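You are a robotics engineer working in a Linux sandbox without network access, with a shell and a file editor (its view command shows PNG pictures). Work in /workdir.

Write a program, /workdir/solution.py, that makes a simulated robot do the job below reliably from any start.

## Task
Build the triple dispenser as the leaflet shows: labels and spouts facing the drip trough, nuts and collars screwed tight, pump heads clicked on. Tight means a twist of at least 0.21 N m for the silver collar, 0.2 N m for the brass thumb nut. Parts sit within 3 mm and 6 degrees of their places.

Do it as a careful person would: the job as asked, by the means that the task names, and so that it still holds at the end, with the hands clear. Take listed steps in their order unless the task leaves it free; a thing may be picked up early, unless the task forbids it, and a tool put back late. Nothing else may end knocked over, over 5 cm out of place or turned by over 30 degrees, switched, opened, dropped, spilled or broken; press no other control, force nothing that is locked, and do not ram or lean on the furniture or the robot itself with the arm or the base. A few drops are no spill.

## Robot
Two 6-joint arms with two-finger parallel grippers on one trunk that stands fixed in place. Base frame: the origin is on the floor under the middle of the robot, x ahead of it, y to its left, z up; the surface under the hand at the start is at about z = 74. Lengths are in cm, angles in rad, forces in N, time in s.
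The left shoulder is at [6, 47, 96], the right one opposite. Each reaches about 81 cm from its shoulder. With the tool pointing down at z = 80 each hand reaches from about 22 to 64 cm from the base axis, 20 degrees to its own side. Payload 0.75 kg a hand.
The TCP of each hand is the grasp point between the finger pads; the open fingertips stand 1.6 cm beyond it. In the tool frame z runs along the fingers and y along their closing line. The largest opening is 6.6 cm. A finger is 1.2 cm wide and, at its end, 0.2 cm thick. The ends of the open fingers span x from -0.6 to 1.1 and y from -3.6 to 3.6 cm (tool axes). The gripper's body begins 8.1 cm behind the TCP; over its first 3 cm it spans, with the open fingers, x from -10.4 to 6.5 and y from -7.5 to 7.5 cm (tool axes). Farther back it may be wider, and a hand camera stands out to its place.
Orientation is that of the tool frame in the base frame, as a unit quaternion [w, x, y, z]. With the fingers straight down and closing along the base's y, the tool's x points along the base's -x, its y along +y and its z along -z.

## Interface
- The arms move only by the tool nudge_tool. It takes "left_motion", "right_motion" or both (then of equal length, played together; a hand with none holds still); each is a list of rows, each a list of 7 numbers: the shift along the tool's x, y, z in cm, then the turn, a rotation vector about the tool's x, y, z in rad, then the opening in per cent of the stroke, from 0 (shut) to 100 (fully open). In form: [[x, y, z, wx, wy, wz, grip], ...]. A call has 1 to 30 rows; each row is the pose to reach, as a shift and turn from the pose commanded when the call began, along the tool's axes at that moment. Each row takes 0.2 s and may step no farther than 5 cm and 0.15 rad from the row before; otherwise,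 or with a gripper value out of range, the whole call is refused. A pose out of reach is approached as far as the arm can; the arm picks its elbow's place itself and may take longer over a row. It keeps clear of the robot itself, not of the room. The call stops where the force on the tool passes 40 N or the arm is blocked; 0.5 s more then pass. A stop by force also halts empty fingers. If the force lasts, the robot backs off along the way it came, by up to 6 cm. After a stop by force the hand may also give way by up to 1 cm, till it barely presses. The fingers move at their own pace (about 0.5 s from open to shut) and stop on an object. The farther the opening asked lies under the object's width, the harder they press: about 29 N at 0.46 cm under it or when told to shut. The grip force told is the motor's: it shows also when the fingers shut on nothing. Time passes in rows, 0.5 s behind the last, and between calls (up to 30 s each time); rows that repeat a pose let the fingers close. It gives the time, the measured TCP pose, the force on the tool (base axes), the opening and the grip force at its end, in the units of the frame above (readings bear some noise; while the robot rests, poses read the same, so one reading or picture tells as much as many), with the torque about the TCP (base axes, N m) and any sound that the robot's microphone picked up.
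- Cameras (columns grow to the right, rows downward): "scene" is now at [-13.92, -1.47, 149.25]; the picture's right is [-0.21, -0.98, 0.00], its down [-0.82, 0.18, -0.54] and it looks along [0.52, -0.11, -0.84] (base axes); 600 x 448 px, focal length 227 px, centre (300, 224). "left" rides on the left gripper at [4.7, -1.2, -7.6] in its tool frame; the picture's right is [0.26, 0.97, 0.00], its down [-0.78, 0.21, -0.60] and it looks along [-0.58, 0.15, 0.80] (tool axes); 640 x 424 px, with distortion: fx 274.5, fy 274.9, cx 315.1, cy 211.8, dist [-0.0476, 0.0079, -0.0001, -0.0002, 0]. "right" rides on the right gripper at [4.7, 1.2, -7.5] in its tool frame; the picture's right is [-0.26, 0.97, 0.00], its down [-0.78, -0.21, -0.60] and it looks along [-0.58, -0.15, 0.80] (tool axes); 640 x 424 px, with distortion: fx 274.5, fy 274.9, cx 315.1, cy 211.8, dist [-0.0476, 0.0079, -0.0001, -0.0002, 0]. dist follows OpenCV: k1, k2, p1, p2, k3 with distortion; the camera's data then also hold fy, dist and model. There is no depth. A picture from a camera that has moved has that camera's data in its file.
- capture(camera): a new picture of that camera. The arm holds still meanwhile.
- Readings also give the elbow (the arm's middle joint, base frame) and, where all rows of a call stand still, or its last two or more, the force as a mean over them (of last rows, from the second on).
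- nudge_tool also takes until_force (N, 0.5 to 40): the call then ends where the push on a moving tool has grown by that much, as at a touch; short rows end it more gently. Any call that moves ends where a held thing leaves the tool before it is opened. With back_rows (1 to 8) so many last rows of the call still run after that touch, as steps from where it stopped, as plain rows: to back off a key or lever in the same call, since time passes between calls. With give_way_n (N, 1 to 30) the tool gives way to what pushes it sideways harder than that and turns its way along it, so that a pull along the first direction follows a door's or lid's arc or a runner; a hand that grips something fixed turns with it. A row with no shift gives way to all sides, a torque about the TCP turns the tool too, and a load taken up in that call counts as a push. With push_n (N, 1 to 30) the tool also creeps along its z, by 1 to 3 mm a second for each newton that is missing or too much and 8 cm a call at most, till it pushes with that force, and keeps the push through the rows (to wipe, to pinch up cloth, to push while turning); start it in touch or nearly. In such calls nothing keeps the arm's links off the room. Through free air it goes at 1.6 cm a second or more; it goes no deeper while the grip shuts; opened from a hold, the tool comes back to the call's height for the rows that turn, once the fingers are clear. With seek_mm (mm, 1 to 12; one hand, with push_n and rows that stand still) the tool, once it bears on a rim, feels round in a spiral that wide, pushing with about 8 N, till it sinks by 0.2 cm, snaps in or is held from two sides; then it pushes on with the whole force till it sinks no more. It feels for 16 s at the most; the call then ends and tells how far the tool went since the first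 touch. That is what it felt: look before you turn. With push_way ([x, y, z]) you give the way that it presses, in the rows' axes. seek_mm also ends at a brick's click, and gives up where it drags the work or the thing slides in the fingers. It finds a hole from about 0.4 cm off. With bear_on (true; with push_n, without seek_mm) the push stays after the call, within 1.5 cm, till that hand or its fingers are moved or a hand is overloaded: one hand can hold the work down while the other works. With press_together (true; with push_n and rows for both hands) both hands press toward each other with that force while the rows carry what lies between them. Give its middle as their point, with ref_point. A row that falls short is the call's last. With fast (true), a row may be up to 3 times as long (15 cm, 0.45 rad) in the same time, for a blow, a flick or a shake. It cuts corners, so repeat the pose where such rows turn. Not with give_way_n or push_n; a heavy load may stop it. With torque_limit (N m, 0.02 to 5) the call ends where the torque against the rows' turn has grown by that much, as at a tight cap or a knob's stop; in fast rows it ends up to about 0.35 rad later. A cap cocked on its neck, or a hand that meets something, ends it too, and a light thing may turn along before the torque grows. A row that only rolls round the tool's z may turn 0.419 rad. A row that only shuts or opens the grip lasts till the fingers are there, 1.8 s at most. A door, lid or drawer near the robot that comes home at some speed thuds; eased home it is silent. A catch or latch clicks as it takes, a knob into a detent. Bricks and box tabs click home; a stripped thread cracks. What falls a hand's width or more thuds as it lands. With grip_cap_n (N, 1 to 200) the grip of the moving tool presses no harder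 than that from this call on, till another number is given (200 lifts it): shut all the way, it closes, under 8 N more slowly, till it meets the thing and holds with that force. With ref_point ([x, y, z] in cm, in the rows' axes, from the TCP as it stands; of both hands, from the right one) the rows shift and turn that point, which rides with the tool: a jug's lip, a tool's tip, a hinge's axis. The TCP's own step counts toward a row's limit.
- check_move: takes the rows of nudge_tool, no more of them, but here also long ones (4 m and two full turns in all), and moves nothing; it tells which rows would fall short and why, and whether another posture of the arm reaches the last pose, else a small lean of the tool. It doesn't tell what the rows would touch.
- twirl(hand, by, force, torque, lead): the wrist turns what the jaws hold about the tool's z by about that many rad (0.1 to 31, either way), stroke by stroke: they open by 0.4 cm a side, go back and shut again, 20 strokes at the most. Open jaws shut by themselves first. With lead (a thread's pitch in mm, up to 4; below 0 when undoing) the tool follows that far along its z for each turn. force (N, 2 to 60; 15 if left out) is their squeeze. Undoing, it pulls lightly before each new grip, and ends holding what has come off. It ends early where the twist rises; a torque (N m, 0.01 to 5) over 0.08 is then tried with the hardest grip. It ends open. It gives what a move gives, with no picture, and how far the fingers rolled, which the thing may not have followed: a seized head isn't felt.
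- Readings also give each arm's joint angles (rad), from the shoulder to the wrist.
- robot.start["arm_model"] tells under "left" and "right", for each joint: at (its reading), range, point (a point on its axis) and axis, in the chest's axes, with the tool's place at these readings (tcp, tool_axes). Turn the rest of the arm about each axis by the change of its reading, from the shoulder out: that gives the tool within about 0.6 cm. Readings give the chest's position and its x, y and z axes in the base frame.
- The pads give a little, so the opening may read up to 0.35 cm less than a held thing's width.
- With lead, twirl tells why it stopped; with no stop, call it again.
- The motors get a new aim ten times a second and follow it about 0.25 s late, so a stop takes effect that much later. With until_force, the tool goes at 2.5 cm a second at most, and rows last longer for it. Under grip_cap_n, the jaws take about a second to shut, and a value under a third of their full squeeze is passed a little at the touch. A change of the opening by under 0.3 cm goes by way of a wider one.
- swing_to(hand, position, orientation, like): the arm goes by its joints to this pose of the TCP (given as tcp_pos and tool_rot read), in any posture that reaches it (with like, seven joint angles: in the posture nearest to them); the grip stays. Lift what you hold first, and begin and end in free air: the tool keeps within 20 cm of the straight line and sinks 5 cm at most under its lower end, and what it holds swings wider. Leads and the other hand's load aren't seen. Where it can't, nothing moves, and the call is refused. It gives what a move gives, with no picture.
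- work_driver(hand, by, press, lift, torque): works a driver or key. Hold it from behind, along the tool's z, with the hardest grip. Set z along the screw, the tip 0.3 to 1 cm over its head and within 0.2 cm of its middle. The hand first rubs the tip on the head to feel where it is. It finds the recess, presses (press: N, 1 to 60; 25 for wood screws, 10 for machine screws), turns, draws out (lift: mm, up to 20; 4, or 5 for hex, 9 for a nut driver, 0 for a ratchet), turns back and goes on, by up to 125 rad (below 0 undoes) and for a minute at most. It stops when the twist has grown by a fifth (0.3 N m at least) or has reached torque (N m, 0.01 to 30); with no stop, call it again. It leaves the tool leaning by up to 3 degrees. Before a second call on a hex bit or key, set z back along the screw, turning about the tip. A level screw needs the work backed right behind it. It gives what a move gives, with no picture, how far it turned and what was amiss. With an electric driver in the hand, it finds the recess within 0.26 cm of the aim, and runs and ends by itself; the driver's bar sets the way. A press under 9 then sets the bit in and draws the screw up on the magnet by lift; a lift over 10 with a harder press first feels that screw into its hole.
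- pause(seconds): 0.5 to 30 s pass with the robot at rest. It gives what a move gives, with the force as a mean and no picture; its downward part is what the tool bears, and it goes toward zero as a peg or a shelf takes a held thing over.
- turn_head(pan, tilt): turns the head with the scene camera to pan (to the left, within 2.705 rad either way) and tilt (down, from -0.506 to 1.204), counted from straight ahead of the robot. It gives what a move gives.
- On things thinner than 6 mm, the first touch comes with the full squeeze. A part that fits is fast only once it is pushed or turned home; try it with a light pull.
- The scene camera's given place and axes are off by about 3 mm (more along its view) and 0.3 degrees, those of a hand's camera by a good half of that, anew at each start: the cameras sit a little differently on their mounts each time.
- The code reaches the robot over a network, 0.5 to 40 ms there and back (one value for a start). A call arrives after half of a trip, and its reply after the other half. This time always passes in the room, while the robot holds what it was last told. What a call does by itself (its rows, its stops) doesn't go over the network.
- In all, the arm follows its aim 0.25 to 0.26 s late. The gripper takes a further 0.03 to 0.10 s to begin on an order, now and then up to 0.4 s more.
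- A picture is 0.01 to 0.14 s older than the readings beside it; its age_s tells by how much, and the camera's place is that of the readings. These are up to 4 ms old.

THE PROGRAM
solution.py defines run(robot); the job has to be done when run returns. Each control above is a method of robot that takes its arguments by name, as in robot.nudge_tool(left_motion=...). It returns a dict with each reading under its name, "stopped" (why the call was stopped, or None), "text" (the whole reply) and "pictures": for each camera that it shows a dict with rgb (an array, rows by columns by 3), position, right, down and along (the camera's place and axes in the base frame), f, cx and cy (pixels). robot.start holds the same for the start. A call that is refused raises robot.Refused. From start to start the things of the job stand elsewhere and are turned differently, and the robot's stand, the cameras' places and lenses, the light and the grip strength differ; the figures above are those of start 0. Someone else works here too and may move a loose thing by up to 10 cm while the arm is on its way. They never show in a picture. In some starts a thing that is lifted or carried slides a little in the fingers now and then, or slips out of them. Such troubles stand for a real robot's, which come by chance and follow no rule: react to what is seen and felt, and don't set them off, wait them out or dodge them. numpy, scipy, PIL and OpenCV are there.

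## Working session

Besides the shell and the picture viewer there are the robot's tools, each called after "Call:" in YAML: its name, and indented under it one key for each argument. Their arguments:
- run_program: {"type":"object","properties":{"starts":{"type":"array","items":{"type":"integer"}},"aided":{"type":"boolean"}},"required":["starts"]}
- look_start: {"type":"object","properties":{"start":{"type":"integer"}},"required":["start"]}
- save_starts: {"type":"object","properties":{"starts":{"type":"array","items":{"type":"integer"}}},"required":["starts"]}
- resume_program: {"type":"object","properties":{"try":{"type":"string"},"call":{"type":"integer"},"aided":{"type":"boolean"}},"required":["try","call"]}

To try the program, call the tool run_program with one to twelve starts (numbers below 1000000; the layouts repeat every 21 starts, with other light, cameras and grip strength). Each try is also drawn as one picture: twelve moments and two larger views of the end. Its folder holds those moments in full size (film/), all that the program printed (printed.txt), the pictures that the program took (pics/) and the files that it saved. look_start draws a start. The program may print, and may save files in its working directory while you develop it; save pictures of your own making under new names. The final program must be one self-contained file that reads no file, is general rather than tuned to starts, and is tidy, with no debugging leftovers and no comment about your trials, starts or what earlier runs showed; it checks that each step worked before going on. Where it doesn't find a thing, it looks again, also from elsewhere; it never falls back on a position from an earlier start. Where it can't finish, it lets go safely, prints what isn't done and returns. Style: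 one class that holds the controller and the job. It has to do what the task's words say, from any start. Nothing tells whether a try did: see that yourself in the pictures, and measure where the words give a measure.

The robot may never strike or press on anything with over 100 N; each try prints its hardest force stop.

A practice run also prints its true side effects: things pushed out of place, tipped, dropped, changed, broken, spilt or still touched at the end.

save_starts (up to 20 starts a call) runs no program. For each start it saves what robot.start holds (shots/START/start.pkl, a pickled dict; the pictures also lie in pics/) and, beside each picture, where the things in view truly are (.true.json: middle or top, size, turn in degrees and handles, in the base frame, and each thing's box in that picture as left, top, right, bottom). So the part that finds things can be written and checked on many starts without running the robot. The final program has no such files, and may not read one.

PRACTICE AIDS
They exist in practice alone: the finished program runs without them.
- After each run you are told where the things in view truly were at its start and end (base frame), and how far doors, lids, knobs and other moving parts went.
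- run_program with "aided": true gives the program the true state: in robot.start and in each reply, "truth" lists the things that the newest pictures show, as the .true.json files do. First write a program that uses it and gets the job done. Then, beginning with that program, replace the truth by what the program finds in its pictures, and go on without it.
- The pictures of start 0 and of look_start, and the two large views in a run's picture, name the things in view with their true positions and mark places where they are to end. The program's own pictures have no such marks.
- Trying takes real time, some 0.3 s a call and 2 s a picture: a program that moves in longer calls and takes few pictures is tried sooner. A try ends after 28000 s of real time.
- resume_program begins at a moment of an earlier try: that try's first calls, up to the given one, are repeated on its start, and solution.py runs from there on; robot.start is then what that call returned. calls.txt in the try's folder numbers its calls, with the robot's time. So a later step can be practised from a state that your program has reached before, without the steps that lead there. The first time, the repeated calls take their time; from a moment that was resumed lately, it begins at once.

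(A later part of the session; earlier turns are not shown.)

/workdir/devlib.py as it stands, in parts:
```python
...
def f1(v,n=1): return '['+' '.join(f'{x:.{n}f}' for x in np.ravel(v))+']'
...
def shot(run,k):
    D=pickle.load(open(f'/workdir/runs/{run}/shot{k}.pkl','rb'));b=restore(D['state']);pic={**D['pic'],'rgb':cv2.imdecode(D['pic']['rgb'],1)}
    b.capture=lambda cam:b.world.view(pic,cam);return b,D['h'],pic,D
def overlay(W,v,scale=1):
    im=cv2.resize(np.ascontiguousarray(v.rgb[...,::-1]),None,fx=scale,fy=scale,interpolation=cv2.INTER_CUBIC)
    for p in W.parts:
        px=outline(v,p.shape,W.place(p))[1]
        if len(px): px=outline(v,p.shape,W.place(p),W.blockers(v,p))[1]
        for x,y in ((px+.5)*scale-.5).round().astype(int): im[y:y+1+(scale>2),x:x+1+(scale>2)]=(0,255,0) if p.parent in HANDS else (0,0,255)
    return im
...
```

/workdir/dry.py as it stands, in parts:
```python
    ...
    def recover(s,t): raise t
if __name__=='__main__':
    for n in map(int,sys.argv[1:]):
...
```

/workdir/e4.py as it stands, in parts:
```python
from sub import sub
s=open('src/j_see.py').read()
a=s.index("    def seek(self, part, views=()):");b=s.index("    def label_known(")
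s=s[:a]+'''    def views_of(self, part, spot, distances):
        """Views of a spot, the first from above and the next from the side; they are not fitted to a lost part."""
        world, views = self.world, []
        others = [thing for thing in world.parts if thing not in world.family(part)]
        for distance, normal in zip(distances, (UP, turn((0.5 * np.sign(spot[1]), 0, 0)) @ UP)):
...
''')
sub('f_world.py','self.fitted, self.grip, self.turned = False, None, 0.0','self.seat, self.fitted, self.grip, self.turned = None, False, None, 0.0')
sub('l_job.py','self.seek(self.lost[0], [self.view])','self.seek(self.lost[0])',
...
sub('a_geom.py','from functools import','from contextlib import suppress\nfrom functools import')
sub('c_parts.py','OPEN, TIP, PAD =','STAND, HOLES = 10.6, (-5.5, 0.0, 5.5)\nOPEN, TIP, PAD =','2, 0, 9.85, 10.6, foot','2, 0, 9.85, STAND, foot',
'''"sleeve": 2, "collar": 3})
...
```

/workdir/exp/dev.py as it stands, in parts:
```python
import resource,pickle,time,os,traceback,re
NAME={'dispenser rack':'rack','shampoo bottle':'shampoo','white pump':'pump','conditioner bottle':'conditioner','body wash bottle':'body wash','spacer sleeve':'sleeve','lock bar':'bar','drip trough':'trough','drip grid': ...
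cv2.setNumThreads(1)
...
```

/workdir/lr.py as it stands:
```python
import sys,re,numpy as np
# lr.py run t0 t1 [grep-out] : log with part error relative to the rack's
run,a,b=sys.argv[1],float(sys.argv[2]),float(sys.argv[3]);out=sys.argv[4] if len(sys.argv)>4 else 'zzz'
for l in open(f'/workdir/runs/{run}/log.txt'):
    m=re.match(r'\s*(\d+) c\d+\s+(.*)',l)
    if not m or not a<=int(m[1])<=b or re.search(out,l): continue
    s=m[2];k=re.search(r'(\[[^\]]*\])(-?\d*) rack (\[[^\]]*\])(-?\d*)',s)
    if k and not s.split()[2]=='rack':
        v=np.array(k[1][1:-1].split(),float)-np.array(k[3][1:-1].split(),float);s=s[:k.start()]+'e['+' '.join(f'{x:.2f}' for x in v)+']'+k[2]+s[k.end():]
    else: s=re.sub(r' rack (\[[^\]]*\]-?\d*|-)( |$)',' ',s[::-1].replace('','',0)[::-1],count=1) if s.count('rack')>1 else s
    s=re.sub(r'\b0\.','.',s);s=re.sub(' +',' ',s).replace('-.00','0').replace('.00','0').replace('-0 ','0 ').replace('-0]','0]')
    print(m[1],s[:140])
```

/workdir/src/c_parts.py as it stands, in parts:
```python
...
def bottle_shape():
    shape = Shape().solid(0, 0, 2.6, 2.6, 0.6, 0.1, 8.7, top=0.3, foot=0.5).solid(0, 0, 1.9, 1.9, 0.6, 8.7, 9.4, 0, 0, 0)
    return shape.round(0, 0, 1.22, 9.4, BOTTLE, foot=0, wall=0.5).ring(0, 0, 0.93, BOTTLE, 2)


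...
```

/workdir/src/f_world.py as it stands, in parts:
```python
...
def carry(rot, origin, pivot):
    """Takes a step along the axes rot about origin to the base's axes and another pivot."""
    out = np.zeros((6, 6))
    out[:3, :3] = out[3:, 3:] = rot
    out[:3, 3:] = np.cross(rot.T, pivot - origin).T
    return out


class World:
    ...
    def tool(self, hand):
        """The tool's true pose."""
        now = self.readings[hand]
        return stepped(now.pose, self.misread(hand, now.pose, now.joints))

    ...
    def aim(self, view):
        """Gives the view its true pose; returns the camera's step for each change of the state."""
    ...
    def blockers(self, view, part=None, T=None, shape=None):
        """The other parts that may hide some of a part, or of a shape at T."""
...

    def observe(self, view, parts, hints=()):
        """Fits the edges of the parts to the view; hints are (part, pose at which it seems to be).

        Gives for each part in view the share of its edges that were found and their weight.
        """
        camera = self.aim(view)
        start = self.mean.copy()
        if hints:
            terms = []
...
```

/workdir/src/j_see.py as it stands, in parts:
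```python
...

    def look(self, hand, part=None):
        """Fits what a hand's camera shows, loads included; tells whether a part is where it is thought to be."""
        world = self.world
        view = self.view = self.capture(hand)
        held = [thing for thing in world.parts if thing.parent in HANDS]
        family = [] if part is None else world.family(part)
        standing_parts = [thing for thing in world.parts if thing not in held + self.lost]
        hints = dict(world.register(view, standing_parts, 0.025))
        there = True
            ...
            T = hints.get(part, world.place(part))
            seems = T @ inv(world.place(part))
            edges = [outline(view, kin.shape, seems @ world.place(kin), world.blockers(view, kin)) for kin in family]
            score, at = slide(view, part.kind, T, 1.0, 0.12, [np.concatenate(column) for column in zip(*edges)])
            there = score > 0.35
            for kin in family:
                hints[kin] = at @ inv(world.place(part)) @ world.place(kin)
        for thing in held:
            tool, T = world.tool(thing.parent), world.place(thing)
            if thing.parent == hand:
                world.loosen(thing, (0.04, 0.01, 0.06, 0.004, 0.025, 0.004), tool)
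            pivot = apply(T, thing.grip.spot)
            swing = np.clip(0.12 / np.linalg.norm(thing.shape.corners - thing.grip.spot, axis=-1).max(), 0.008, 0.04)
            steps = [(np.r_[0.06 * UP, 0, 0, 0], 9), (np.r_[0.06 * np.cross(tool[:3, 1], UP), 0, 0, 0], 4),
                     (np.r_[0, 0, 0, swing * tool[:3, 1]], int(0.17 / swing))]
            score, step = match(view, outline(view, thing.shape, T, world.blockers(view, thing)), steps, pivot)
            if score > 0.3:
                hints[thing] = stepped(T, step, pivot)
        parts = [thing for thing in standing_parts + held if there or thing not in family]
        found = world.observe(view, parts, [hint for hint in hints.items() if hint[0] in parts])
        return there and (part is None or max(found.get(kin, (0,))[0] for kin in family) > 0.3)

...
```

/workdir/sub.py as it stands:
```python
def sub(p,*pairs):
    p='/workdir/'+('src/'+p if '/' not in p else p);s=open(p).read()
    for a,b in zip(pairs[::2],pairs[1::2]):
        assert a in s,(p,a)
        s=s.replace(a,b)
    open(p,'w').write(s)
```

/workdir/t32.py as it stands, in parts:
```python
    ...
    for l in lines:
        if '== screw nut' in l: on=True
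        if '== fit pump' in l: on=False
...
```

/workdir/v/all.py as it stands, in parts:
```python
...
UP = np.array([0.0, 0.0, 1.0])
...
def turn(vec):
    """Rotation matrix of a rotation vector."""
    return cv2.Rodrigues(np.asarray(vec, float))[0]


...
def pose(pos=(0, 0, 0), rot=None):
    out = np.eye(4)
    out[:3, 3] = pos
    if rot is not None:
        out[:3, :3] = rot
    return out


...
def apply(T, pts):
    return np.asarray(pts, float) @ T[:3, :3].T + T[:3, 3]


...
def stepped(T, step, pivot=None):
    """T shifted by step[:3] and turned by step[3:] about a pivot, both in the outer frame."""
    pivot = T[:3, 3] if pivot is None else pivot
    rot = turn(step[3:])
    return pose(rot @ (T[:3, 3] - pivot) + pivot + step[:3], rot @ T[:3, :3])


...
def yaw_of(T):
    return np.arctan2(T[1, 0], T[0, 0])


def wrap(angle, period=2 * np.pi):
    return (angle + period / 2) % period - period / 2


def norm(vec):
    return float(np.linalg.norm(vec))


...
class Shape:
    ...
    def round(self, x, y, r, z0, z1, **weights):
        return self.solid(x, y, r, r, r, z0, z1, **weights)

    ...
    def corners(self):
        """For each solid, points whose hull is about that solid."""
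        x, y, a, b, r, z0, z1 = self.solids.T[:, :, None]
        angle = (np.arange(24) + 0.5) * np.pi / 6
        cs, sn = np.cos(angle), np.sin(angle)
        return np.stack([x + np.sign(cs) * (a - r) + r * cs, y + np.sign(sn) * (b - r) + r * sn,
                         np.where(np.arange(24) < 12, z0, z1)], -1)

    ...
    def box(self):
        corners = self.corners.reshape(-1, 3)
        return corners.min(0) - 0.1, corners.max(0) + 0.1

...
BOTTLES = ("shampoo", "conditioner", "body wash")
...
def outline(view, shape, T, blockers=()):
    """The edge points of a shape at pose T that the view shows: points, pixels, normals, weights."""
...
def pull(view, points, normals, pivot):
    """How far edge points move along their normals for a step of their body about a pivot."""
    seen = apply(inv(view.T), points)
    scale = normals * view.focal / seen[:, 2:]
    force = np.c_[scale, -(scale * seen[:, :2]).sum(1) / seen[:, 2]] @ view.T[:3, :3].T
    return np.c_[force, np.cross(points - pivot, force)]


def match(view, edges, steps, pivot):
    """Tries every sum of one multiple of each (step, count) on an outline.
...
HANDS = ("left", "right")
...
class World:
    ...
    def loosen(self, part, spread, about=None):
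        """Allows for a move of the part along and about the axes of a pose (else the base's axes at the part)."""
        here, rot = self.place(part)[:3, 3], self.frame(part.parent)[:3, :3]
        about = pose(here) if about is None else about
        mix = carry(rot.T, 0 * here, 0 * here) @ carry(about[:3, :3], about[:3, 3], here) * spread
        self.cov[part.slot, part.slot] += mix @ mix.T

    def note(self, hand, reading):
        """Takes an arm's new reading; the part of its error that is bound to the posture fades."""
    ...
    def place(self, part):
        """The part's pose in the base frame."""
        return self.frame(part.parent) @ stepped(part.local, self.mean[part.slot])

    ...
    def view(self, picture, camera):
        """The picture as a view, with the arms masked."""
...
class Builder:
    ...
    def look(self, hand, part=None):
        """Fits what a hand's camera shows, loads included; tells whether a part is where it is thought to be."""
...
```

```bash
cd /workdir; python3 lr.py 018_start24 416 500 '!' | cut -c1-100 | head -26; echo; grep "== fit head" runs/018_start21/log.txt; t=$(grep "== fit head" runs/018_start21/log.txt | sed -n 1p | awk '{print $1}'); python3 lr.py 018_start21 $t $((t+68)) | cut -c1-110 | head -22
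```

```text
416 #60 l conditioner e[-.03 .01 -.05]0
416 == fit body wash
426 #61 r body wash e[.12 .14 -.03]-89
426 label body wash [.0 .0 -4.4 -3.9] True
426 grasp body wash left 14 0 .7 [56.2 9.4 74.0]
435 #62 l body wash e[.10 .13 -.03]0
437 #63 l body wash e[.10 .12 -.03]1
441 width 2.42 32.9
443 in [.21 0 .56]
452 #64 r body wash e[-.12 .05 .08]-3 [-.37 .16 2.44][.1 1.2 1.9]
452 #65 l body wash e[-.21 -.53 .06]-2 [-.44 -.42 2.42][-2.3 1.2 2.7]
460 #66 r body wash e[-.04 0 .14]-3 [.14 .21 1.79][.1 .1 -.5]
460 #67 l body wash e[-.25 .60 .18]-3 [-.06 .82 1.84][3.3 .7 .0]
464 #68 l body wash e[-.05 .10 .10]-3 [.14 -.09 1.76][-.6 -.5 -.2]
473 lower .70 [.24 -.34 1.47][-.7 -.7 -.8] F [2 -4 4] TOUCH [1 2 12]
483 wiggle .25 [.20 -.22 1.81][-.5 -.5 .1]
487 lower .70 [.17 -.29 1.42][-.7 -.4 .2] F [0 -2 2] TOUCH [1 0 10]
487 #69 r body wash e[.09 .03 .05]-7 [.27 -.25 1.81][-.6 -.5 .2]
487 #70 l body wash e[-.15 .09 .12]-7 [.03 -.20 1.87][-.5 -.0 -.3]
493 #71 r body wash e[-.16 .18 .16]-7 [-.08 .09 2.01][-.0 .2 .1]
493 #72 l body wash e[-.16 .09 .14]-7 [-.08 0 1.99][-.3 .1 .2]
500 #73 l body wash e[-.18 .15 .15]-7 [0 .06 2.10][-.1 -.1 -.3]

 1917 c1238 == fit head
 1966 c1275 == fit head
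 2026 c1314 == fit head
 2091 c1354 == fit head
1917 #294 l rack [-.01 -.29 .04]0 h .06
1917 #295 r None None rack [-.02 -.29 .04]0 h .05
1917 == fit head
1917 grasp head right 0 0 .0 [33.0 -50.9 74.0]
1924 #296 r head e[-.10 .26 -.06]1
1928 #297 r head e[-.09 .27 -.06]1
1934 width 2.07 32.8
1936 in [-.22 0 .18]
1942 #298 l head e[-.27 .32 .06]12 [-.26 -.22 2.41][-.9 -1.8 -.5]
1942 #299 r head e[-.01 .06 -.02]13 [-.08 -.47 2.33][-.1 .2 .3]
1946 #300 l head e[.10 .01 -.14]14 [.07 -.07 1.31][-.7 -.8 -.3]
1946 #301 r head e[.08 -.12 -.22]14 [.08 -.18 1.22][-1.2 -1.4 -.2]
1950 #302 r head e[.11 -.10 -.25]13 [.01 .03 1.40][1.2 2.8 -.4]
1960 lower .35 [0 .10 .36][-.2 .2 .2] F [0 1 2]
1962 ! unt=16.040695270652122 /4 heard: snap F [0 0 10] M00
1963 lower -.35 [.10 0 -.30][-.1 .1 .1] F [-1 -1 3] TOUCH [0 0 10]
1966 #303 r head e[-.07 .07 .04]13
1966 == fit head
1966 grasp head right 0 0 .0 [42.3 -46.9 73.9]
1972 #304 r head - rack [-.01 -.29 .04]1
1974 #305 r head - rack [-.01 -.29 .04]1
1982 width 2.18 33.6
```

```bash
cd /workdir; cp -r src src_018; python3 - <<'E'
from devlib import *
b,h,pic,D=shot('018_start24',65)
for t in D['truth'][:3]: print(t)
print(h,[p.name for p in b.world.parts if p.parent in HANDS])
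E
cat > rp.py <<'E'
# rp.py name-regex runs... : replays the looks of each insert with the present source
import re,os
from devlib import *
NAME={'dispenser rack':'rack','shampoo bottle':'shampoo','white pump':'pump','conditioner bottle':'conditioner','body wash bottle':'body wash','spacer sleeve':'sleeve','lock bar':'bar','drip trough':'trough','drip grid':'grid','silver collar':'collar','black pump head':'head','brass thumb nut':'nut'}
cv2.setNumThreads(1)
def error(W,p,truth):
    T=W.place(p);c=apply(T,p.shape.corners.reshape(-1,3));mid=apply(T,(p.shape.box[0]+p.shape.box[1])/2)
    if p.name=='rack': mid=T[:3,3]+UP*6.25
    ts=[t for t in truth or [] if NAME.get(t['name'])==p.name and norm(np.array(t['centre'])-mid)<3]
    if not ts: return None
    t=min(ts,key=lambda t:norm(np.array(t['centre'])-mid));e=mid-t['centre']
    if p.name=='rack': e[2]=0
    return np.r_[e,np.degrees(wrap(yaw_of(T)-np.radians(t['yaw']),2*np.pi/p.kind.alike)) if p.kind.alike else 0,np.degrees(np.arccos(min(T[2,2],1)))-t['tilt']]
def episodes(run):
    ep=None;touch=False
    for l in open(f'runs/{run}/log.txt'):
        m=re.search(r' grasp (.*?) (left|right)',l)
        if m or '== screw' in l or '== seek' in l or '== end' in l:
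            if ep and ep[1]: yield ep
            ep=None
            if m: name=m[1]
        if '  in [' in l: ep=(name,[]);touch=False
        if 'TOUCH' in l or 'wiggle' in l or ' lower ' in l and ep and ep[1] and name in('bar','trough'): touch=True
        m=re.search(r'#(\d+) ',l)
        if m and ep and l.count('][')==1: ep[1].append((int(m[1]),touch));touch=False
def replay(run,name,shots,new=True,show=False):
    b=None;out=[]
    for k,touch in shots[:9]:
        b1,h,pic,D=shot(run,k)
        if b is None:
            b=b1;W=b.world;p=next(p for p in W.parts if p.parent in HANDS)
            if new: b.jolt(p)
        else:
            for hand in HANDS: W.note(hand,b1.world.readings[hand])
            if touch and new: b.jolt(p)
            if touch: W.loosen(b.rack,(.1,.1,0,0,0,.006))
            if h!=p.parent: W.loosen(b.rack,(0.05,0.05,0,0,0,0.003))
        b.capture=lambda cam:W.view(pic,cam)
        b.look(h,None if h==p.parent else b.rack)
        e,r=error(W,p,D['truth']),error(W,b.rack,D['truth'])
        if e is not None and r is not None:
            e[:4]-=r[:4]*(1,1,0,p.kind.alike>0);out.append((k,h==p.parent,e))
            if show: print(k,h==p.parent,touch,f1(e[:3],2),f1(e[3:]))
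        if show=='pic': cv2.imwrite(f'v/r{k}.png',overlay(W,b.view))
    return out
if __name__=='__main__':
    import collections
    old='old' in sys.argv
    if old: exec(''.join(open(f).read() for f in sorted(glob.glob('/workdir/src_018/[a-z]_*.py'))),sys.modules['devlib'].__dict__)
    R=collections.defaultdict(list)
    for run in sorted(os.path.basename(r) for a in sys.argv[2:] for r in glob.glob(f'runs/{a}*')):
        for name,shots in episodes(run):
            kind='bottle' if name in BOTTLES else name
            if re.search(sys.argv[1],kind):
                o=replay(run,name,shots,not old);R[kind]+=[(run,k,e) for i,(k,own,e) in enumerate(o) if own and i>=2]
    for kind,v in R.items():
        E=np.array([e for *_,e in v]);m=np.median(E,0)*(0,0,1,0,0);E=E-m;bad=np.argsort(-np.abs(E/(.12,.12,.2,2 if kind in('bottle','head') else .6,2 if kind not in('bar','trough') else .7)).max(1))[:3]
        print(kind,len(v),'rms',f1(np.sqrt((E**2).mean(0)),2),'z',f'{m[2]:.2f}','worst',*[f'{v[i][0][-2:]}#{v[i][1]}'+f1(E[i],1) for i in bad])
E
time python3 rp.py . 018_start2[1-5] old
```

```text
{'name': 'dispenser rack', 'centre': [36.2, -6.4, 80.2], 'size': [29.6, 12.5, 12.5], 'yaw': 90.0, 'tilt': 0, 'foot_top_z': [74.0, 86.5]}
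{'name': 'shampoo bottle', 'centre': [34.1, -13.4, 81.1], 'size': [5.2, 5.2, 12.6], 'yaw': 90.0, 'tilt': 0, 'foot_top_z': [74.8, 87.4]}
{'name': 'white pump', 'centre': [50.9, -39.1, 81.5], 'size': [2.5, 2.5, 12.9], 'yaw': 98.0, 'tilt': 0, 'foot_top_z': [75.1, 88.0]}
left ['body wash']
trough 12 rms [0.06 0.13 0.13 0.39 0.78] z -0.12 worst 23#39[-0.0 0.2 0.2 0.9 0.1] 23#34[0.0 0.2 0.2 0.3 0.3] 23#37[0.0 0.2 0.2 0.1 -0.8]
grid 7 rms [0.08 0.07 0.04 0.22 0.93] z -0.08 worst 25#36[-0.1 0.0 -0.0 -0.3 -0.2] 25#37[-0.1 0.1 -0.1 -0.0 0.3] 23#65[0.0 -0.1 0.0 -0.2 -0.5]
bottle 30 rms [0.08 0.09 0.06 2.00 0.45] z 0.07 worst 24#70[-0.2 0.2 0.0 -7.0 -1.6] 24#72[-0.2 0.2 0.1 -6.8 -0.7] 24#67[-0.1 0.2 0.1 -2.8 0.4]
sleeve 8 rms [0.09 0.07 0.04 0.00 0.54] z -0.03 worst 23#100[0.2 -0.0 -0.0 0.0 0.5] 25#78[0.1 -0.1 0.0 0.0 0.1] 21#104[0.0 0.1 -0.0 0.0 -0.7]
bar 12 rms [0.04 0.08 0.09 0.28 0.55] z 0.09 worst 25#96[-0.1 0.1 0.0 0.3 -0.6] 23#117[0.0 0.0 -0.1 0.7 -0.7] 21#119[0.0 0.1 -0.2 0.3 -0.7]
numpy/_core/fromnumeric.py:3860: RuntimeWarning: Mean of empty slice.
  return _methods._mean(a, axis=axis, dtype=dtype,
numpy/_core/_methods.py:144: RuntimeWarning: invalid value encountered in scalar divide
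  ret = ret.dtype.type(ret / rcount)
Traceback (most recent call last):
  File "/workdir/rp.py", line 57, in <module>
    E=np.array([e for *_,e in v]);m=np.median(E,0)*(0,0,1,0,0);E=E-m;bad=np.argsort(-np.abs(E/(.12,.12,.2,2 if kind in('bottle','head') else .6,2 if kind not in('bar','trough') else .7)).max(1))[:3]
                                    ~~~~~~~~~~~~~~^~~~~~~~~~~~
TypeError: can't multiply sequence by non-int of type 'numpy.float64'

real	4m32.113s
user	6m57.171s
sys	0m8.388s
```

```bash
cd /workdir; python3 - <<'E'
from sub import sub
sub('f_world.py','''    def observe(self, view, parts, hints=()):''','''    def probe(self, view, part):
        """Score and pose at which a part is best seen, of the poses that the doubt about it allows."""
        T, eye = self.place(part), view.T[:3, 3]
        pivot = apply(T, part.grip.spot)
        sway = self.sway(part, pivot) - carry(np.eye(3), eye, pivot) @ self.aim(view)
        doubt = np.linalg.cholesky(sway @ self.cov @ sway.T)
        points, _, normals, weights = edges = outline(view, part.shape, T, self.blockers(view, part))
        if weights.sum() < 4:
            return 0.0, T
        slope = pull(view, points, normals, pivot) @ doubt * np.sqrt(weights / weights.sum())[:, None]
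        _, pixels, ways = np.linalg.svd(slope, full_matrices=False)
        counts = np.minimum(np.round(3.3 * pixels), (11, 7, 4, 2, 1, 0)[:len(pixels)]).astype(int)
        score, step = match(view, edges, [(doubt @ way * 3 / max(count, 1), count) for way, count in zip(ways, counts)], pivot)
        return score, stepped(T, step, pivot)

    def observe(self, view, parts, hints=()):''')
sub('j_see.py','''            tool, T = world.tool(thing.parent), world.place(thing)
            if thing.parent == hand:
                world.loosen(thing, (0.04, 0.01, 0.06, 0.004, 0.025, 0.004), tool)
            pivot = apply(T, thing.grip.spot)
            swing = np.clip(0.12 / np.linalg.norm(thing.shape.corners - thing.grip.spot, axis=-1).max(), 0.008, 0.04)
            steps = [(np.r_[0.06 * UP, 0, 0, 0], 9), (np.r_[0.06 * np.cross(tool[:3, 1], UP), 0, 0, 0], 4),
                     (np.r_[0, 0, 0, swing * tool[:3, 1]], int(0.17 / swing))]
            score, step = match(view, outline(view, thing.shape, T, world.blockers(view, thing)), steps, pivot)
            if score > 0.3:
                hints[thing] = stepped(T, step, pivot)
''','''            self.jolt(thing, 0.2)
            score, seems = world.probe(view, thing)
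            if score > 0.3:
                hints[thing] = seems
''','''    def look(self, hand, part=None):''','''    def jolt(self, part, share=1.0):
        """Allows for a load's slide and swing between the pads, and for its spin where they hold it by something round."""
        T = self.world.place(part) @ pose(part.grip.spot)
        self.world.loosen(part, share * np.array([0.08, 0.01, 0.14, 0.004, 0.04, 0.004]), pose(T[:3, 3], self.world.tool(part.parent)[:3, :3]))
        self.world.loosen(part, (0, 0, 0, 0, 0, share * 0.08 * (len(part.grip.ways) > 2)), T)

    def look(self, hand, part=None):''')
E
sed -i 's/    for kind,v in R.items():/    for kind,v in R.items():\n        if not v: continue/' rp.py
export OMP_NUM_THREADS=1 OPENBLAS_NUM_THREADS=1; time (python3 rp.py 'trough|bottle|bar|head' 018_start2[1-5] > v/o1.txt 2>&1 & python3 rp.py 'head' 018_start2[1-5] old; wait); cat v/o1.txt
```

```text
head 10 rms [0.13 0.25 0.14 6.06 3.65] z -0.18 worst 21#301[0.1 -0.5 -0.0 13.1 1.0] 21#302[0.2 -0.5 -0.1 12.8 1.0] 21#318[0.2 -0.1 -0.1 3.2 -7.6]
trough 12 rms [0.05 0.06 0.07 0.48 0.82] z -0.10 worst 21#34[-0.0 0.1 0.0 -0.1 -1.7] 21#36[0.0 0.1 0.0 -0.1 -1.3] 21#38[-0.0 0.1 -0.0 -0.3 -1.2]
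bottle 30 rms [0.06 0.07 0.05 1.50 0.38] z 0.08 worst 24#68[-0.1 0.2 0.0 -5.8 -0.1] 24#67[-0.1 0.1 0.1 -3.6 -0.2] 24#51[0.0 0.1 -0.1 3.1 0.4]
bar 12 rms [0.06 0.09 0.08 0.26 0.53] z -0.02 worst 25#99[0.0 0.1 0.1 0.1 -0.5] 23#112[0.1 0.1 0.0 -0.0 -0.5] 23#117[0.0 0.1 -0.0 0.6 -0.8]
head 10 rms [0.10 0.09 0.07 0.78 2.51] z -0.08 worst 25#270[0.2 0.2 0.1 0.4 -2.5] 21#320[0.0 0.0 -0.0 0.8 -3.7] 21#318[0.1 0.1 0.0 0.9 -3.4]
real	1m32.821s
user	1m57.264s
sys	0m3.569s
```

```bash
cd /workdir; cat > t53.py <<'E'
from rp import *
run,name=sys.argv[1:3];ks=list(map(int,sys.argv[3:]))
for n,shots in episodes(run):
    if n==name and any(k==ks[0] for k,_ in shots): replay(run,n,shots,show='pic')
ims=[cv2.imread(f'v/r{k}.png') for k in ks];ims+=[ims[0]*0]*(len(ims)%2)
cv2.imwrite('v/a.png',np.vstack([np.hstack(ims[i:i+2]) for i in range(0,len(ims),2)]))
E
export OMP_NUM_THREADS=1; rm -f v/a.png; python3 t53.py 018_start24 'body wash' 66 68
```

```text
64 False False [-0.21 0.13 0.23] [-5.6 1.6]
65 True False [-0.13 0.13 0.16] [-2.6 0.6]
66 False False [0.05 0.15 0.07] [-3.4 -1.1]
67 True False [-0.09 0.15 0.13] [-3.6 -0.2]
68 True False [-0.07 0.18 0.08] [-5.8 -0.1]
69 False True [-0.03 0.01 0.03] [2.9 -0.5]
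70 True False [-0.05 0.04 0.04] [1.6 -0.5]
71 False False [-0.00 0.05 0.10] [1.7 0.2]
72 True False [-0.01 0.03 0.07] [0.6 0.4]
```

View /workdir/v/a.png

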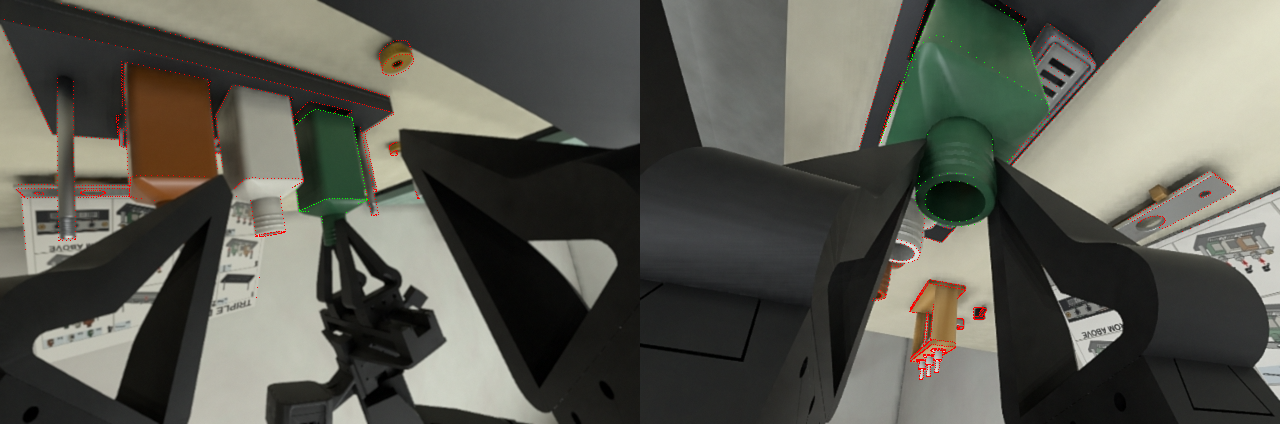

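```bash
cd /workdir; cat > t54.py <<'E'
from rp import *
ims=[]
for run,k,box in [('018_start24',68,(230,0,430,240)),('018_start24',66,(270,85,390,229))]:
    b,h,pic,D=shot(run,k);W=b.world;p=next(p for p in W.parts if p.parent in HANDS)
    e=error(W,p,D['truth'])[3]-error(W,b.rack,D['truth'])[3]
    p.local=p.local@pose(rot=turn((0,0,-np.radians(e))));W.cov[p.slot,p.slot]*=1
    b.jolt(p,.5);W.loosen(p,(0,0,0,0,0,0));v=W.view(pic,h)
    # hold the yaw
    c=W.cov[p.slot,p.slot].copy();ax=np.r_[0,0,0,p.local[:3,2]];K=W.cov[:,p.slot]@ax;W.cov-=np.outer(K,K)/(ax@c@ax+1e-6)
    b.jolt=lambda *a:0;b.look(h,None if h==p.parent else b.rack);print(error(W,p,D['truth'])-error(W,b.rack,D['truth']))
    s=3 if box[3]-box[1]==240 else 5
    im=overlay(W,b.view,s)[box[1]*s:box[3]*s,box[0]*s:box[2]*s];ims.append(np.clip(im*1.5,0,255).astype(np.uint8))
cv2.imwrite('v/a.png',np.hstack(ims))
E
rm -f v/a.png; python3 t54.py
```

```text
[-0.13427305  0.1808709   0.07872011  0.08371512 -0.49280307]
[ 0.00230358  0.0624761   0.10141776 -0.13586728 -1.10600017]
```

View /workdir/v/a.png

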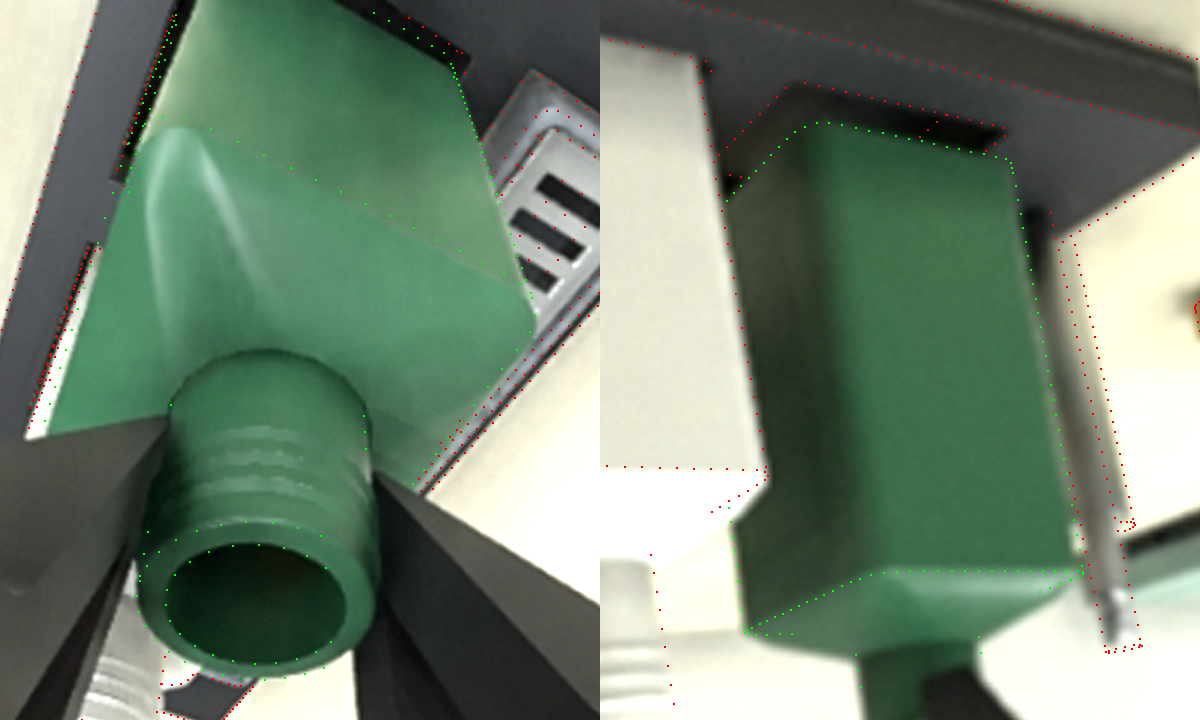

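```bash
cd /workdir; sed -i "s/^if __name__=='__main__':/if os.environ.get('PATCH'):\n    import devlib;s=devlib._src\n    for a,b in eval(os.environ['PATCH']): assert a in s,a;s=s.replace(a,b)\n    exec(s,devlib.__dict__)\nif __name__=='__main__':/" rp.py; export OMP_NUM_THREADS=1 OPENBLAS_NUM_THREADS=1; time ( (python3 rp.py bottle 018_; PATCH="[('8.7, top=0.3, foot=0.5','8.7, top=1, foot=1')]" python3 rp.py bottle 018_) > v/o1.txt 2>&1 & (PATCH="[('self.jolt(thing, 0.2)','self.jolt(thing, 0.08)')]" python3 rp.py bottle 018_;  PATCH="[('8.7, top=0.3, foot=0.5','8.7, top=1, foot=1'),('self.jolt(thing, 0.2)','self.jolt(thing, 0.08)')]" python3 rp.py bottle 018_) > v/o2.txt 2>&1; wait); cat v/o1.txt v/o2.txt
```

```text
bottle 55 rms [0.06 0.07 0.05 1.23 0.40] z 0.08 worst 24#68[-0.1 0.2 -0.0 -5.8 -0.1] 24#67[-0.1 0.1 0.0 -3.6 -0.2] 24#51[0.0 0.1 -0.1 3.1 0.4]
bottle 55 rms [0.06 0.06 0.05 0.86 0.40] z 0.08 worst 24#51[0.0 0.1 -0.1 3.1 0.4] 24#67[-0.1 0.1 0.0 -2.9 -0.4] 23#89[-0.1 0.2 0.0 -0.5 0.3]
bottle 55 rms [0.07 0.07 0.06 0.82 0.36] z 0.08 worst 23#89[-0.1 0.2 -0.0 0.7 0.5] 24#68[-0.1 0.2 0.0 -3.0 0.1] 24#67[-0.1 0.1 0.1 -3.0 -0.3]
bottle 55 rms [0.07 0.07 0.05 0.60 0.36] z 0.10 worst 23#89[-0.1 0.2 0.0 -0.3 0.3] 23#90[-0.1 0.2 -0.1 0.0 -0.3] 29#64[0.2 0.0 -0.0 -0.5 0.6]
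real	3m24.680s
user	6m28.509s
sys	0m10.515s
```

```bash
cd /workdir; export OMP_NUM_THREADS=1 OPENBLAS_NUM_THREADS=1; python3 - <<'E'
from sub import sub
sub('c_parts.py','8.7, top=0.3, foot=0.5)','8.7)')
sub('j_see.py','self.jolt(thing, 0.2)','self.jolt(thing, 0.08)')
E
(python3 rp.py 'trough|bar|head' 018_ > v/o1.txt 2>&1; python3 rp.py 'grid|sleeve|pump|collar' 018_start2[1258] >> v/o1.txt 2>&1 ) &
for s in 25 27 28 31; do echo "-- $s"; awk '/== fit bar/{f=1} /== fit nut/{f=0} f' runs/018_start$s/log.txt | grep -v '!' | grep "lower\|wiggle\|TROUBLE" | sed 's/^ *[0-9]* c[0-9]* *//; s/\b0\././g; s/F \[[^]]*\]//; s/\]\[[^ ]* [^ ]* / /; s/lower/L/; s/wiggle/W/; s/ \+/ /g' | tail -n +2 | head -24 | tr '\n' ';'; echo; done
```

```text
-- 25
L 3.35 [.09 -.12 3.59 .0] ;L 2.00 [.34 -.21 3.02 .1] TOUCH [-5 8 5];W .25 [.03 .02 2.76 -.3];L 2.00 [.12 -.12 2.56 .1] ;L 1.60 [.05 -.04 1.64 .2] ;L 1.15 [.27 -.09 2.09 -.0] TOUCH [-0 2 10];W .25 [.04 -.06 1.83 -.0];L 1.15 [.06 -.06 1.70 .1] ;L .75 [.11 -.04 .98 -.0] ;L -.35 [.13 -.03 .74 -.0] TOUCH [-4 8 9];W .2 [.12 -.02 .58 -.1];L -.35 [.15 -.05 .56 -.1] TOUCH [-5 9 12];W .4 [.03 .04 .19 -.1];L -.35 [.12 -.01 .10 -.1] ;
-- 27
L 2.00 [.32 .24 2.77 .1] TOUCH [-1 -2 10];W .25 [.03 .26 2.68 .1];L 2.00 [.21 .17 2.46 .1] TOUCH [0 0 8];L 2.00 [.20 .21 2.78 .2] TOUCH [-1 -1 11];W .4 [.08 .24 2.79 -.1];L 2.00 [.09 .06 2.14 -.0] ;L 1.15 [.21 .18 1.93 -.0] TOUCH [-1 -1 14];W .25 [.03 .02 1.51 -.1];L 1.15 [.11 .02 1.24 .2] ;L .60 [.09 -.03 .74 -.1] ;L -.35 [.18 .00 .47 .0] TOUCH [-1 -3 15];W .2 [.15 .02 .18 .1];L -.35 [.16 .02 .17 .1] TOUCH [2 2 5];
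-- 28
W .25 [-.03 .14 2.46 .1];L 2.00 [-.04 -.00 1.89 -.2] ;L 1.15 [-.04 .12 .72 -.1] ;L -.35 [.04 -.01 .14 -.1] TOUCH [-2 4 11];
-- 31
L 2.00 [.16 .14 2.59 -.2] TOUCH [-2 -3 8];W .25 [.04 -.01 2.34 -.2];L 2.00 [.09 -.01 1.93 -.3] ;L 1.15 [-.06 -.09 1.01 -.0] ;L -.35 [.04 .04 .35 -.2] TOUCH [-2 -3 4];W .2 [.06 .06 .75 -.2];L -.35 [.06 .07 .60 -.2] TOUCH [-5 -4 10];W .4 [.05 .08 .97 -.1];L -.35 [.08 .10 .58 -.2] TOUCH [-3 -4 6];TROUBLE the bar does not go all the way in;L 2.00 [.24 .21 2.76 .1] TOUCH [0 -2 12];W .25 [-.14 -.06 2.34 .0];L 2.00 [.04 .03 1.96 .2] ;L 1.15 [.15 .29 1.99 .1] TOUCH [-1 -1 1];W .25 [.14 .18 2.80 -.1];L 1.15 [.29 .66 2.85 .3] TOUCH [-0 -1 11];L 1.15 [.03 .16 1.70 .1] TOUCH [-3 -5 11];W .4 [-.35 -.10 1.09 -.3];L 1.15 [-.10 .05 .91 -.0] ;L -.35 [-.06 .05 .32 .1] TOUCH [-2 -4 4];W .2 [-.10 .06 .52 .2];L -.35 [-.21 -.14 .58 .2] TOUCH [-2 -1 -1];W .4 [-.18 -.07 1.27 .2];L -.35 [-.16 -.09 1.07 .2] TOUCH [-1 -2 5];
```

```bash
cd /workdir; cat > t55.py <<'E'
import glob,re,numpy as np,sys,collections
R=collections.defaultdict(list)
for f in sorted(glob.glob(f'runs/{sys.argv[1]}*/log.txt')):
    prev=None;n=None
    for l in open(f):
        m=re.search(r'== fit (.*)',l)
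        if m: n=m[1].strip();n='bottle' if n in('shampoo','conditioner','body wash') else n
        if '!' in l: continue
        m=re.search(r'lower (\S+) \[([^\]]*)\]',l)
        if m and prev and '#' in prev and '][' in prev:
            v=np.array(m[2].split(),float);R[n,'TOUCH' in l].append(np.r_[v[:2],v[2]-float(m[1])])
        prev=l
for k,v in sorted(R.items()):
    v=np.array(v);print(k,len(v),'mean',v.mean(0).round(2),'sd',v.std(0).round(2),'max',np.hypot(*v[:,:2].T).max().round(2))
E
python3 t55.py 018
```

```text
('bar', False) 13 mean [ 0.02 -0.   -0.09] sd [0.05 0.06 0.14] max 0.15
('bar', True) 12 mean [0.17 0.14 0.76] sd [0.12 0.18 0.13] max 0.43
('bottle', False) 25 mean [ 0.64 -0.08  0.04] sd [3.19 0.25 0.22] max 16.32
('bottle', True) 30 mean [ 0.2  -0.36  0.76] sd [0.1  0.19 0.1 ] max 0.72
('collar', False) 49 mean [0.05 0.05 0.11] sd [0.09 0.1  0.15] max 0.35
('collar', True) 5 mean [0.06 0.05 0.26] sd [0.07 0.12 0.24] max 0.26
('grid', False) 9 mean [0.04 0.08 0.11] sd [0.1  0.06 0.07] max 0.23
('head', False) 14 mean [0.02 0.06 0.16] sd [0.05 0.07 0.27] max 0.19
('head', True) 5 mean [0.19 0.21 0.47] sd [0.1  0.13 0.06] max 0.54
('nut', False) 7 mean [ 0.08 -0.08  0.18] sd [0.06 0.12 0.21] max 0.29
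('nut', True) 9 mean [ 0.03 -0.02  0.28] sd [0.09 0.07 0.26] max 0.26
('pump', False) 36 mean [ 0.03  0.09 -0.  ] sd [0.12 0.07 0.16] max 0.4
('sleeve', False) 13 mean [ 0.03 -0.03  0.15] sd [0.06 0.08 0.17] max 0.21
('sleeve', True) 4 mean [0.26 0.03 0.56] sd [0.16 0.47 0.01] max 0.67
('trough', False) 12 mean [ 0.01 -0.08  0.1 ] sd [0.07 0.14 0.19] max 0.45
('trough', True) 16 mean [0.13 0.14 0.65] sd [0.16 0.1  0.1 ] max 0.43
```

```bash
cd /workdir; cat t52.py | head -40; cat v/o1.txt
```

```text
from devlib import *
R=pickle.load(open('v/lag.pkl','rb'))
Q=np.array([r[3] for r in R]);L=np.array([r[4] for r in R])*1000;Wy=np.array([r[5] for r in R]);grp=np.array([r[0]+r[1] for r in R]);snk=np.array([r[6] for r in R])
tz=np.array([tool_at('right',q)[:3,2] for q in Q]);rad=np.c_[np.cos(Q[:,0]),np.sin(Q[:,0])]
F={'1':np.ones(len(Q)),'up':np.sin(Q[:,1]+CRANK),'fo':np.sin(Q[:,1]+Q[:,2]),'to':(tz[:,:2]*rad).sum(1),'q0':Q[:,0],'q1':Q[:,1],'q2':Q[:,2],'q3':Q[:,3],'q4':Q[:,4],'q5':Q[:,5],'cu':np.cos(Q[:,1]+CRANK),'cf':np.cos(Q[:,1]+Q[:,2]),'snk':snk*1.}
def fit(j,a,b,per=False):
    m=Wy[:,j]!=0;X=np.c_[np.array([F[k] for k in a]).T,np.array([F[k]*Wy[:,j] for k in b]).T]
    if per: G=(grp[:,None]==np.unique(grp))*1.;X=np.c_[X,G,G*Wy[:,j:j+1]]
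    X=X[m];y=L[m,j];w=np.ones(len(y));reg=np.r_[np.zeros(len(a)+len(b)),np.ones(X.shape[1]-len(a)-len(b))]
    for _ in range(20):
        c=np.linalg.solve(X.T@(X*w[:,None])+np.diag(reg+1e-6),X.T@(w*y));r=y-X@c;w=1/(1+(r/5)**2)
    print(j,per,f'mad {1.48*np.median(np.abs(r)):.1f} p90 {np.percentile(np.abs(r),90):.1f}',*[f'{k}:{v:.1f}' for k,v in zip(a+['w*'+k for k in b],c)])
for j in (1,2):
    fit(j,['1','up','fo','to'],['1','up','fo','to'],True)
    fit(j,['1','up','fo','to','q2'],['1','up','fo','to'],True)
    fit(j,['1','up','fo','to','q2'],['1','up','fo','to'])
    fit(j,['1','up','fo','to','q1','q2','cu','cf'],['1','up','fo','to','snk'],True)
for j in (0,3,4,5): fit(j,['1','to',f'q{j}'],['1'],True)
```

```bash
cd /workdir; for s in 27 29; do echo "-- $s"; grep -B5 -A2 "pop" runs/018_start$s/log.txt | cut -c1-130; done; grep -h "snap" -A1 runs/018_start*/log.txt | grep -v "^--" | sed 's/^ *[0-9]* c[0-9]* *//; s/unt=[0-9.]* //; s/\]\[[^]]*\]/]/' | paste - - | cut -c1-140
```

```text
-- 27
 1831 c1129    #274 r  head - rack [-0.08 0.13 0.04]-0 [-0.06 -0.03 1.73][0.2 -0.2 0.1]
 1834 c1130   lower 0.35 [-0.06 0.05 0.09][-0.1 0.1 0.1] F [0 -0 2]
 1836 c1131   lower -0.35 [0.05 0.16 0.08][0.3 -0.2 0.2] F [0 1 2]
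 1837 c1132      ! unt=28.112949233143315 /3  heard: snap F [1 4 9] M0.05
 1838 c1133   lower -0.42 [0.03 0.12 0.09][0.3 -0.2 0.2] F [-4 -5 -2] TOUCH [1 4 9]
 1840 c1135      ! gri=200 /3  heard: pop F [-2 -3 -0] M-0.03
 1841 c1137    #275 r  head - rack [-0.07 0.12 0.04]-0
 1850 c1139 == end
-- 29
 1778 c1127    #273 r  head [0.07 -0.07 0.09]1 rack [0.12 -0.05 0.06]-0 [0.02 0.11 2.59][0.3 0.4 0.1]
 1785 c1132    #274 r  head [0.04 -0.04 0.20]0 rack [0.12 -0.08 0.06]-0 [-0.10 -0.04 1.61][-0.1 0.8 -0.1]
 1792 c1137   lower 0.35 [0.04 0.03 0.28][0.1 -0.1 -0.1] F [0 -0 0]
 1794 c1138      ! unt=21.66029855365288 /4  heard: snap F [-0 -1 6] M0.03
 1795 c1139   lower -0.35 [-0.04 0.19 0.18][0.4 -0.2 -0.0] F [-2 -3 -5] TOUCH [-0 -1 6]
 1797 c1141      ! gri=200 /3  heard: pop F [1 2 -1] M-0.01
 1799 c1143    #275 r  head [0.18 -0.08 0.03]0 rack [0.12 -0.09 0.06]-0
 1807 c1145 == end
! /4  heard: snap F [0 -0 10] M0.00	lower -0.35 [0.10 -0.00 -0.30] F [-1 -1 3] TOUCH [0 -0 10]
! /3  heard: snap F [-1 -2 7] M-0.01	lower -0.35 [0.08 -0.10 -0.08] F [-1 -3 -2] TOUCH [-1 -2 7]
! /4  heard: snap F [1 0 1] M-0.02	lower -0.35 [0.10 0.07 -0.17] F [1 0 1]
! /5  heard: snap F [-2 -1 5] M-0.01	lower -0.35 [0.32 0.14 -0.00] F [-2 -2 -2] TOUCH [-2 -1 5]
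! /4  heard: snap F [0 0 7] M-0.02	lower -0.35 [-0.07 0.11 -0.02] F [0 -0 -1] TOUCH [0 0 7]
! /4  heard: snap F [4 3 13] M0.14	lower -0.35 [0.04 0.03 -0.08] F [1 0 2] TOUCH [4 3 13]
! /3  heard: snap F [-1 -1 14] M-0.04	lower -0.35 [-0.00 0.06 -0.03] F [-0 0 2] TOUCH [-1 -1 14]
! /4  heard: snap F [1 -1 4] M0.00	lower -0.41 [0.17 0.11 -0.09] F [1 -1 4]
! /3  heard: snap F [1 4 9] M0.05	lower -0.42 [0.03 0.12 0.09] F [-4 -5 -2] TOUCH [1 4 9]
! /4  heard: snap F [-1 -2 8] M-0.01	lower -0.49 [0.13 0.18 -0.14] F [-2 -2 -1] TOUCH [-1 -2 8]
! /5  heard: snap F [0 -1 3] M-0.02	lower -0.32 [-0.04 0.09 0.05] F [0 -1 3]
! /3  heard: snap F [-1 -1 7] M0.01	lower -0.51 [0.07 0.14 -0.09] F [-1 -0 -2] TOUCH [-1 -1 7]
! /3  heard: snap F [2 3 4] M-0.03	lower -0.35 [-0.07 0.13 -0.11] F [2 3 4]
! /4  heard: snap F [-0 -1 6] M0.03	lower -0.35 [-0.04 0.19 0.18] F [-2 -3 -5] TOUCH [-0 -1 6]
! /4  heard: snap F [-1 -0 9] M0.01	lower -0.35 [0.01 0.14 -0.04] F [3 2 3] TOUCH [-1 -0 9]
! /4  heard: snap F [-1 -1 4] M-0.03	lower -0.51 [-0.02 0.18 -0.06] F [-1 -1 4]
! /4  heard: snap F [2 4 12] M0.01	lower -0.35 [0.04 0.17 0.03] F [-0 1 0] TOUCH [2 4 12]
```

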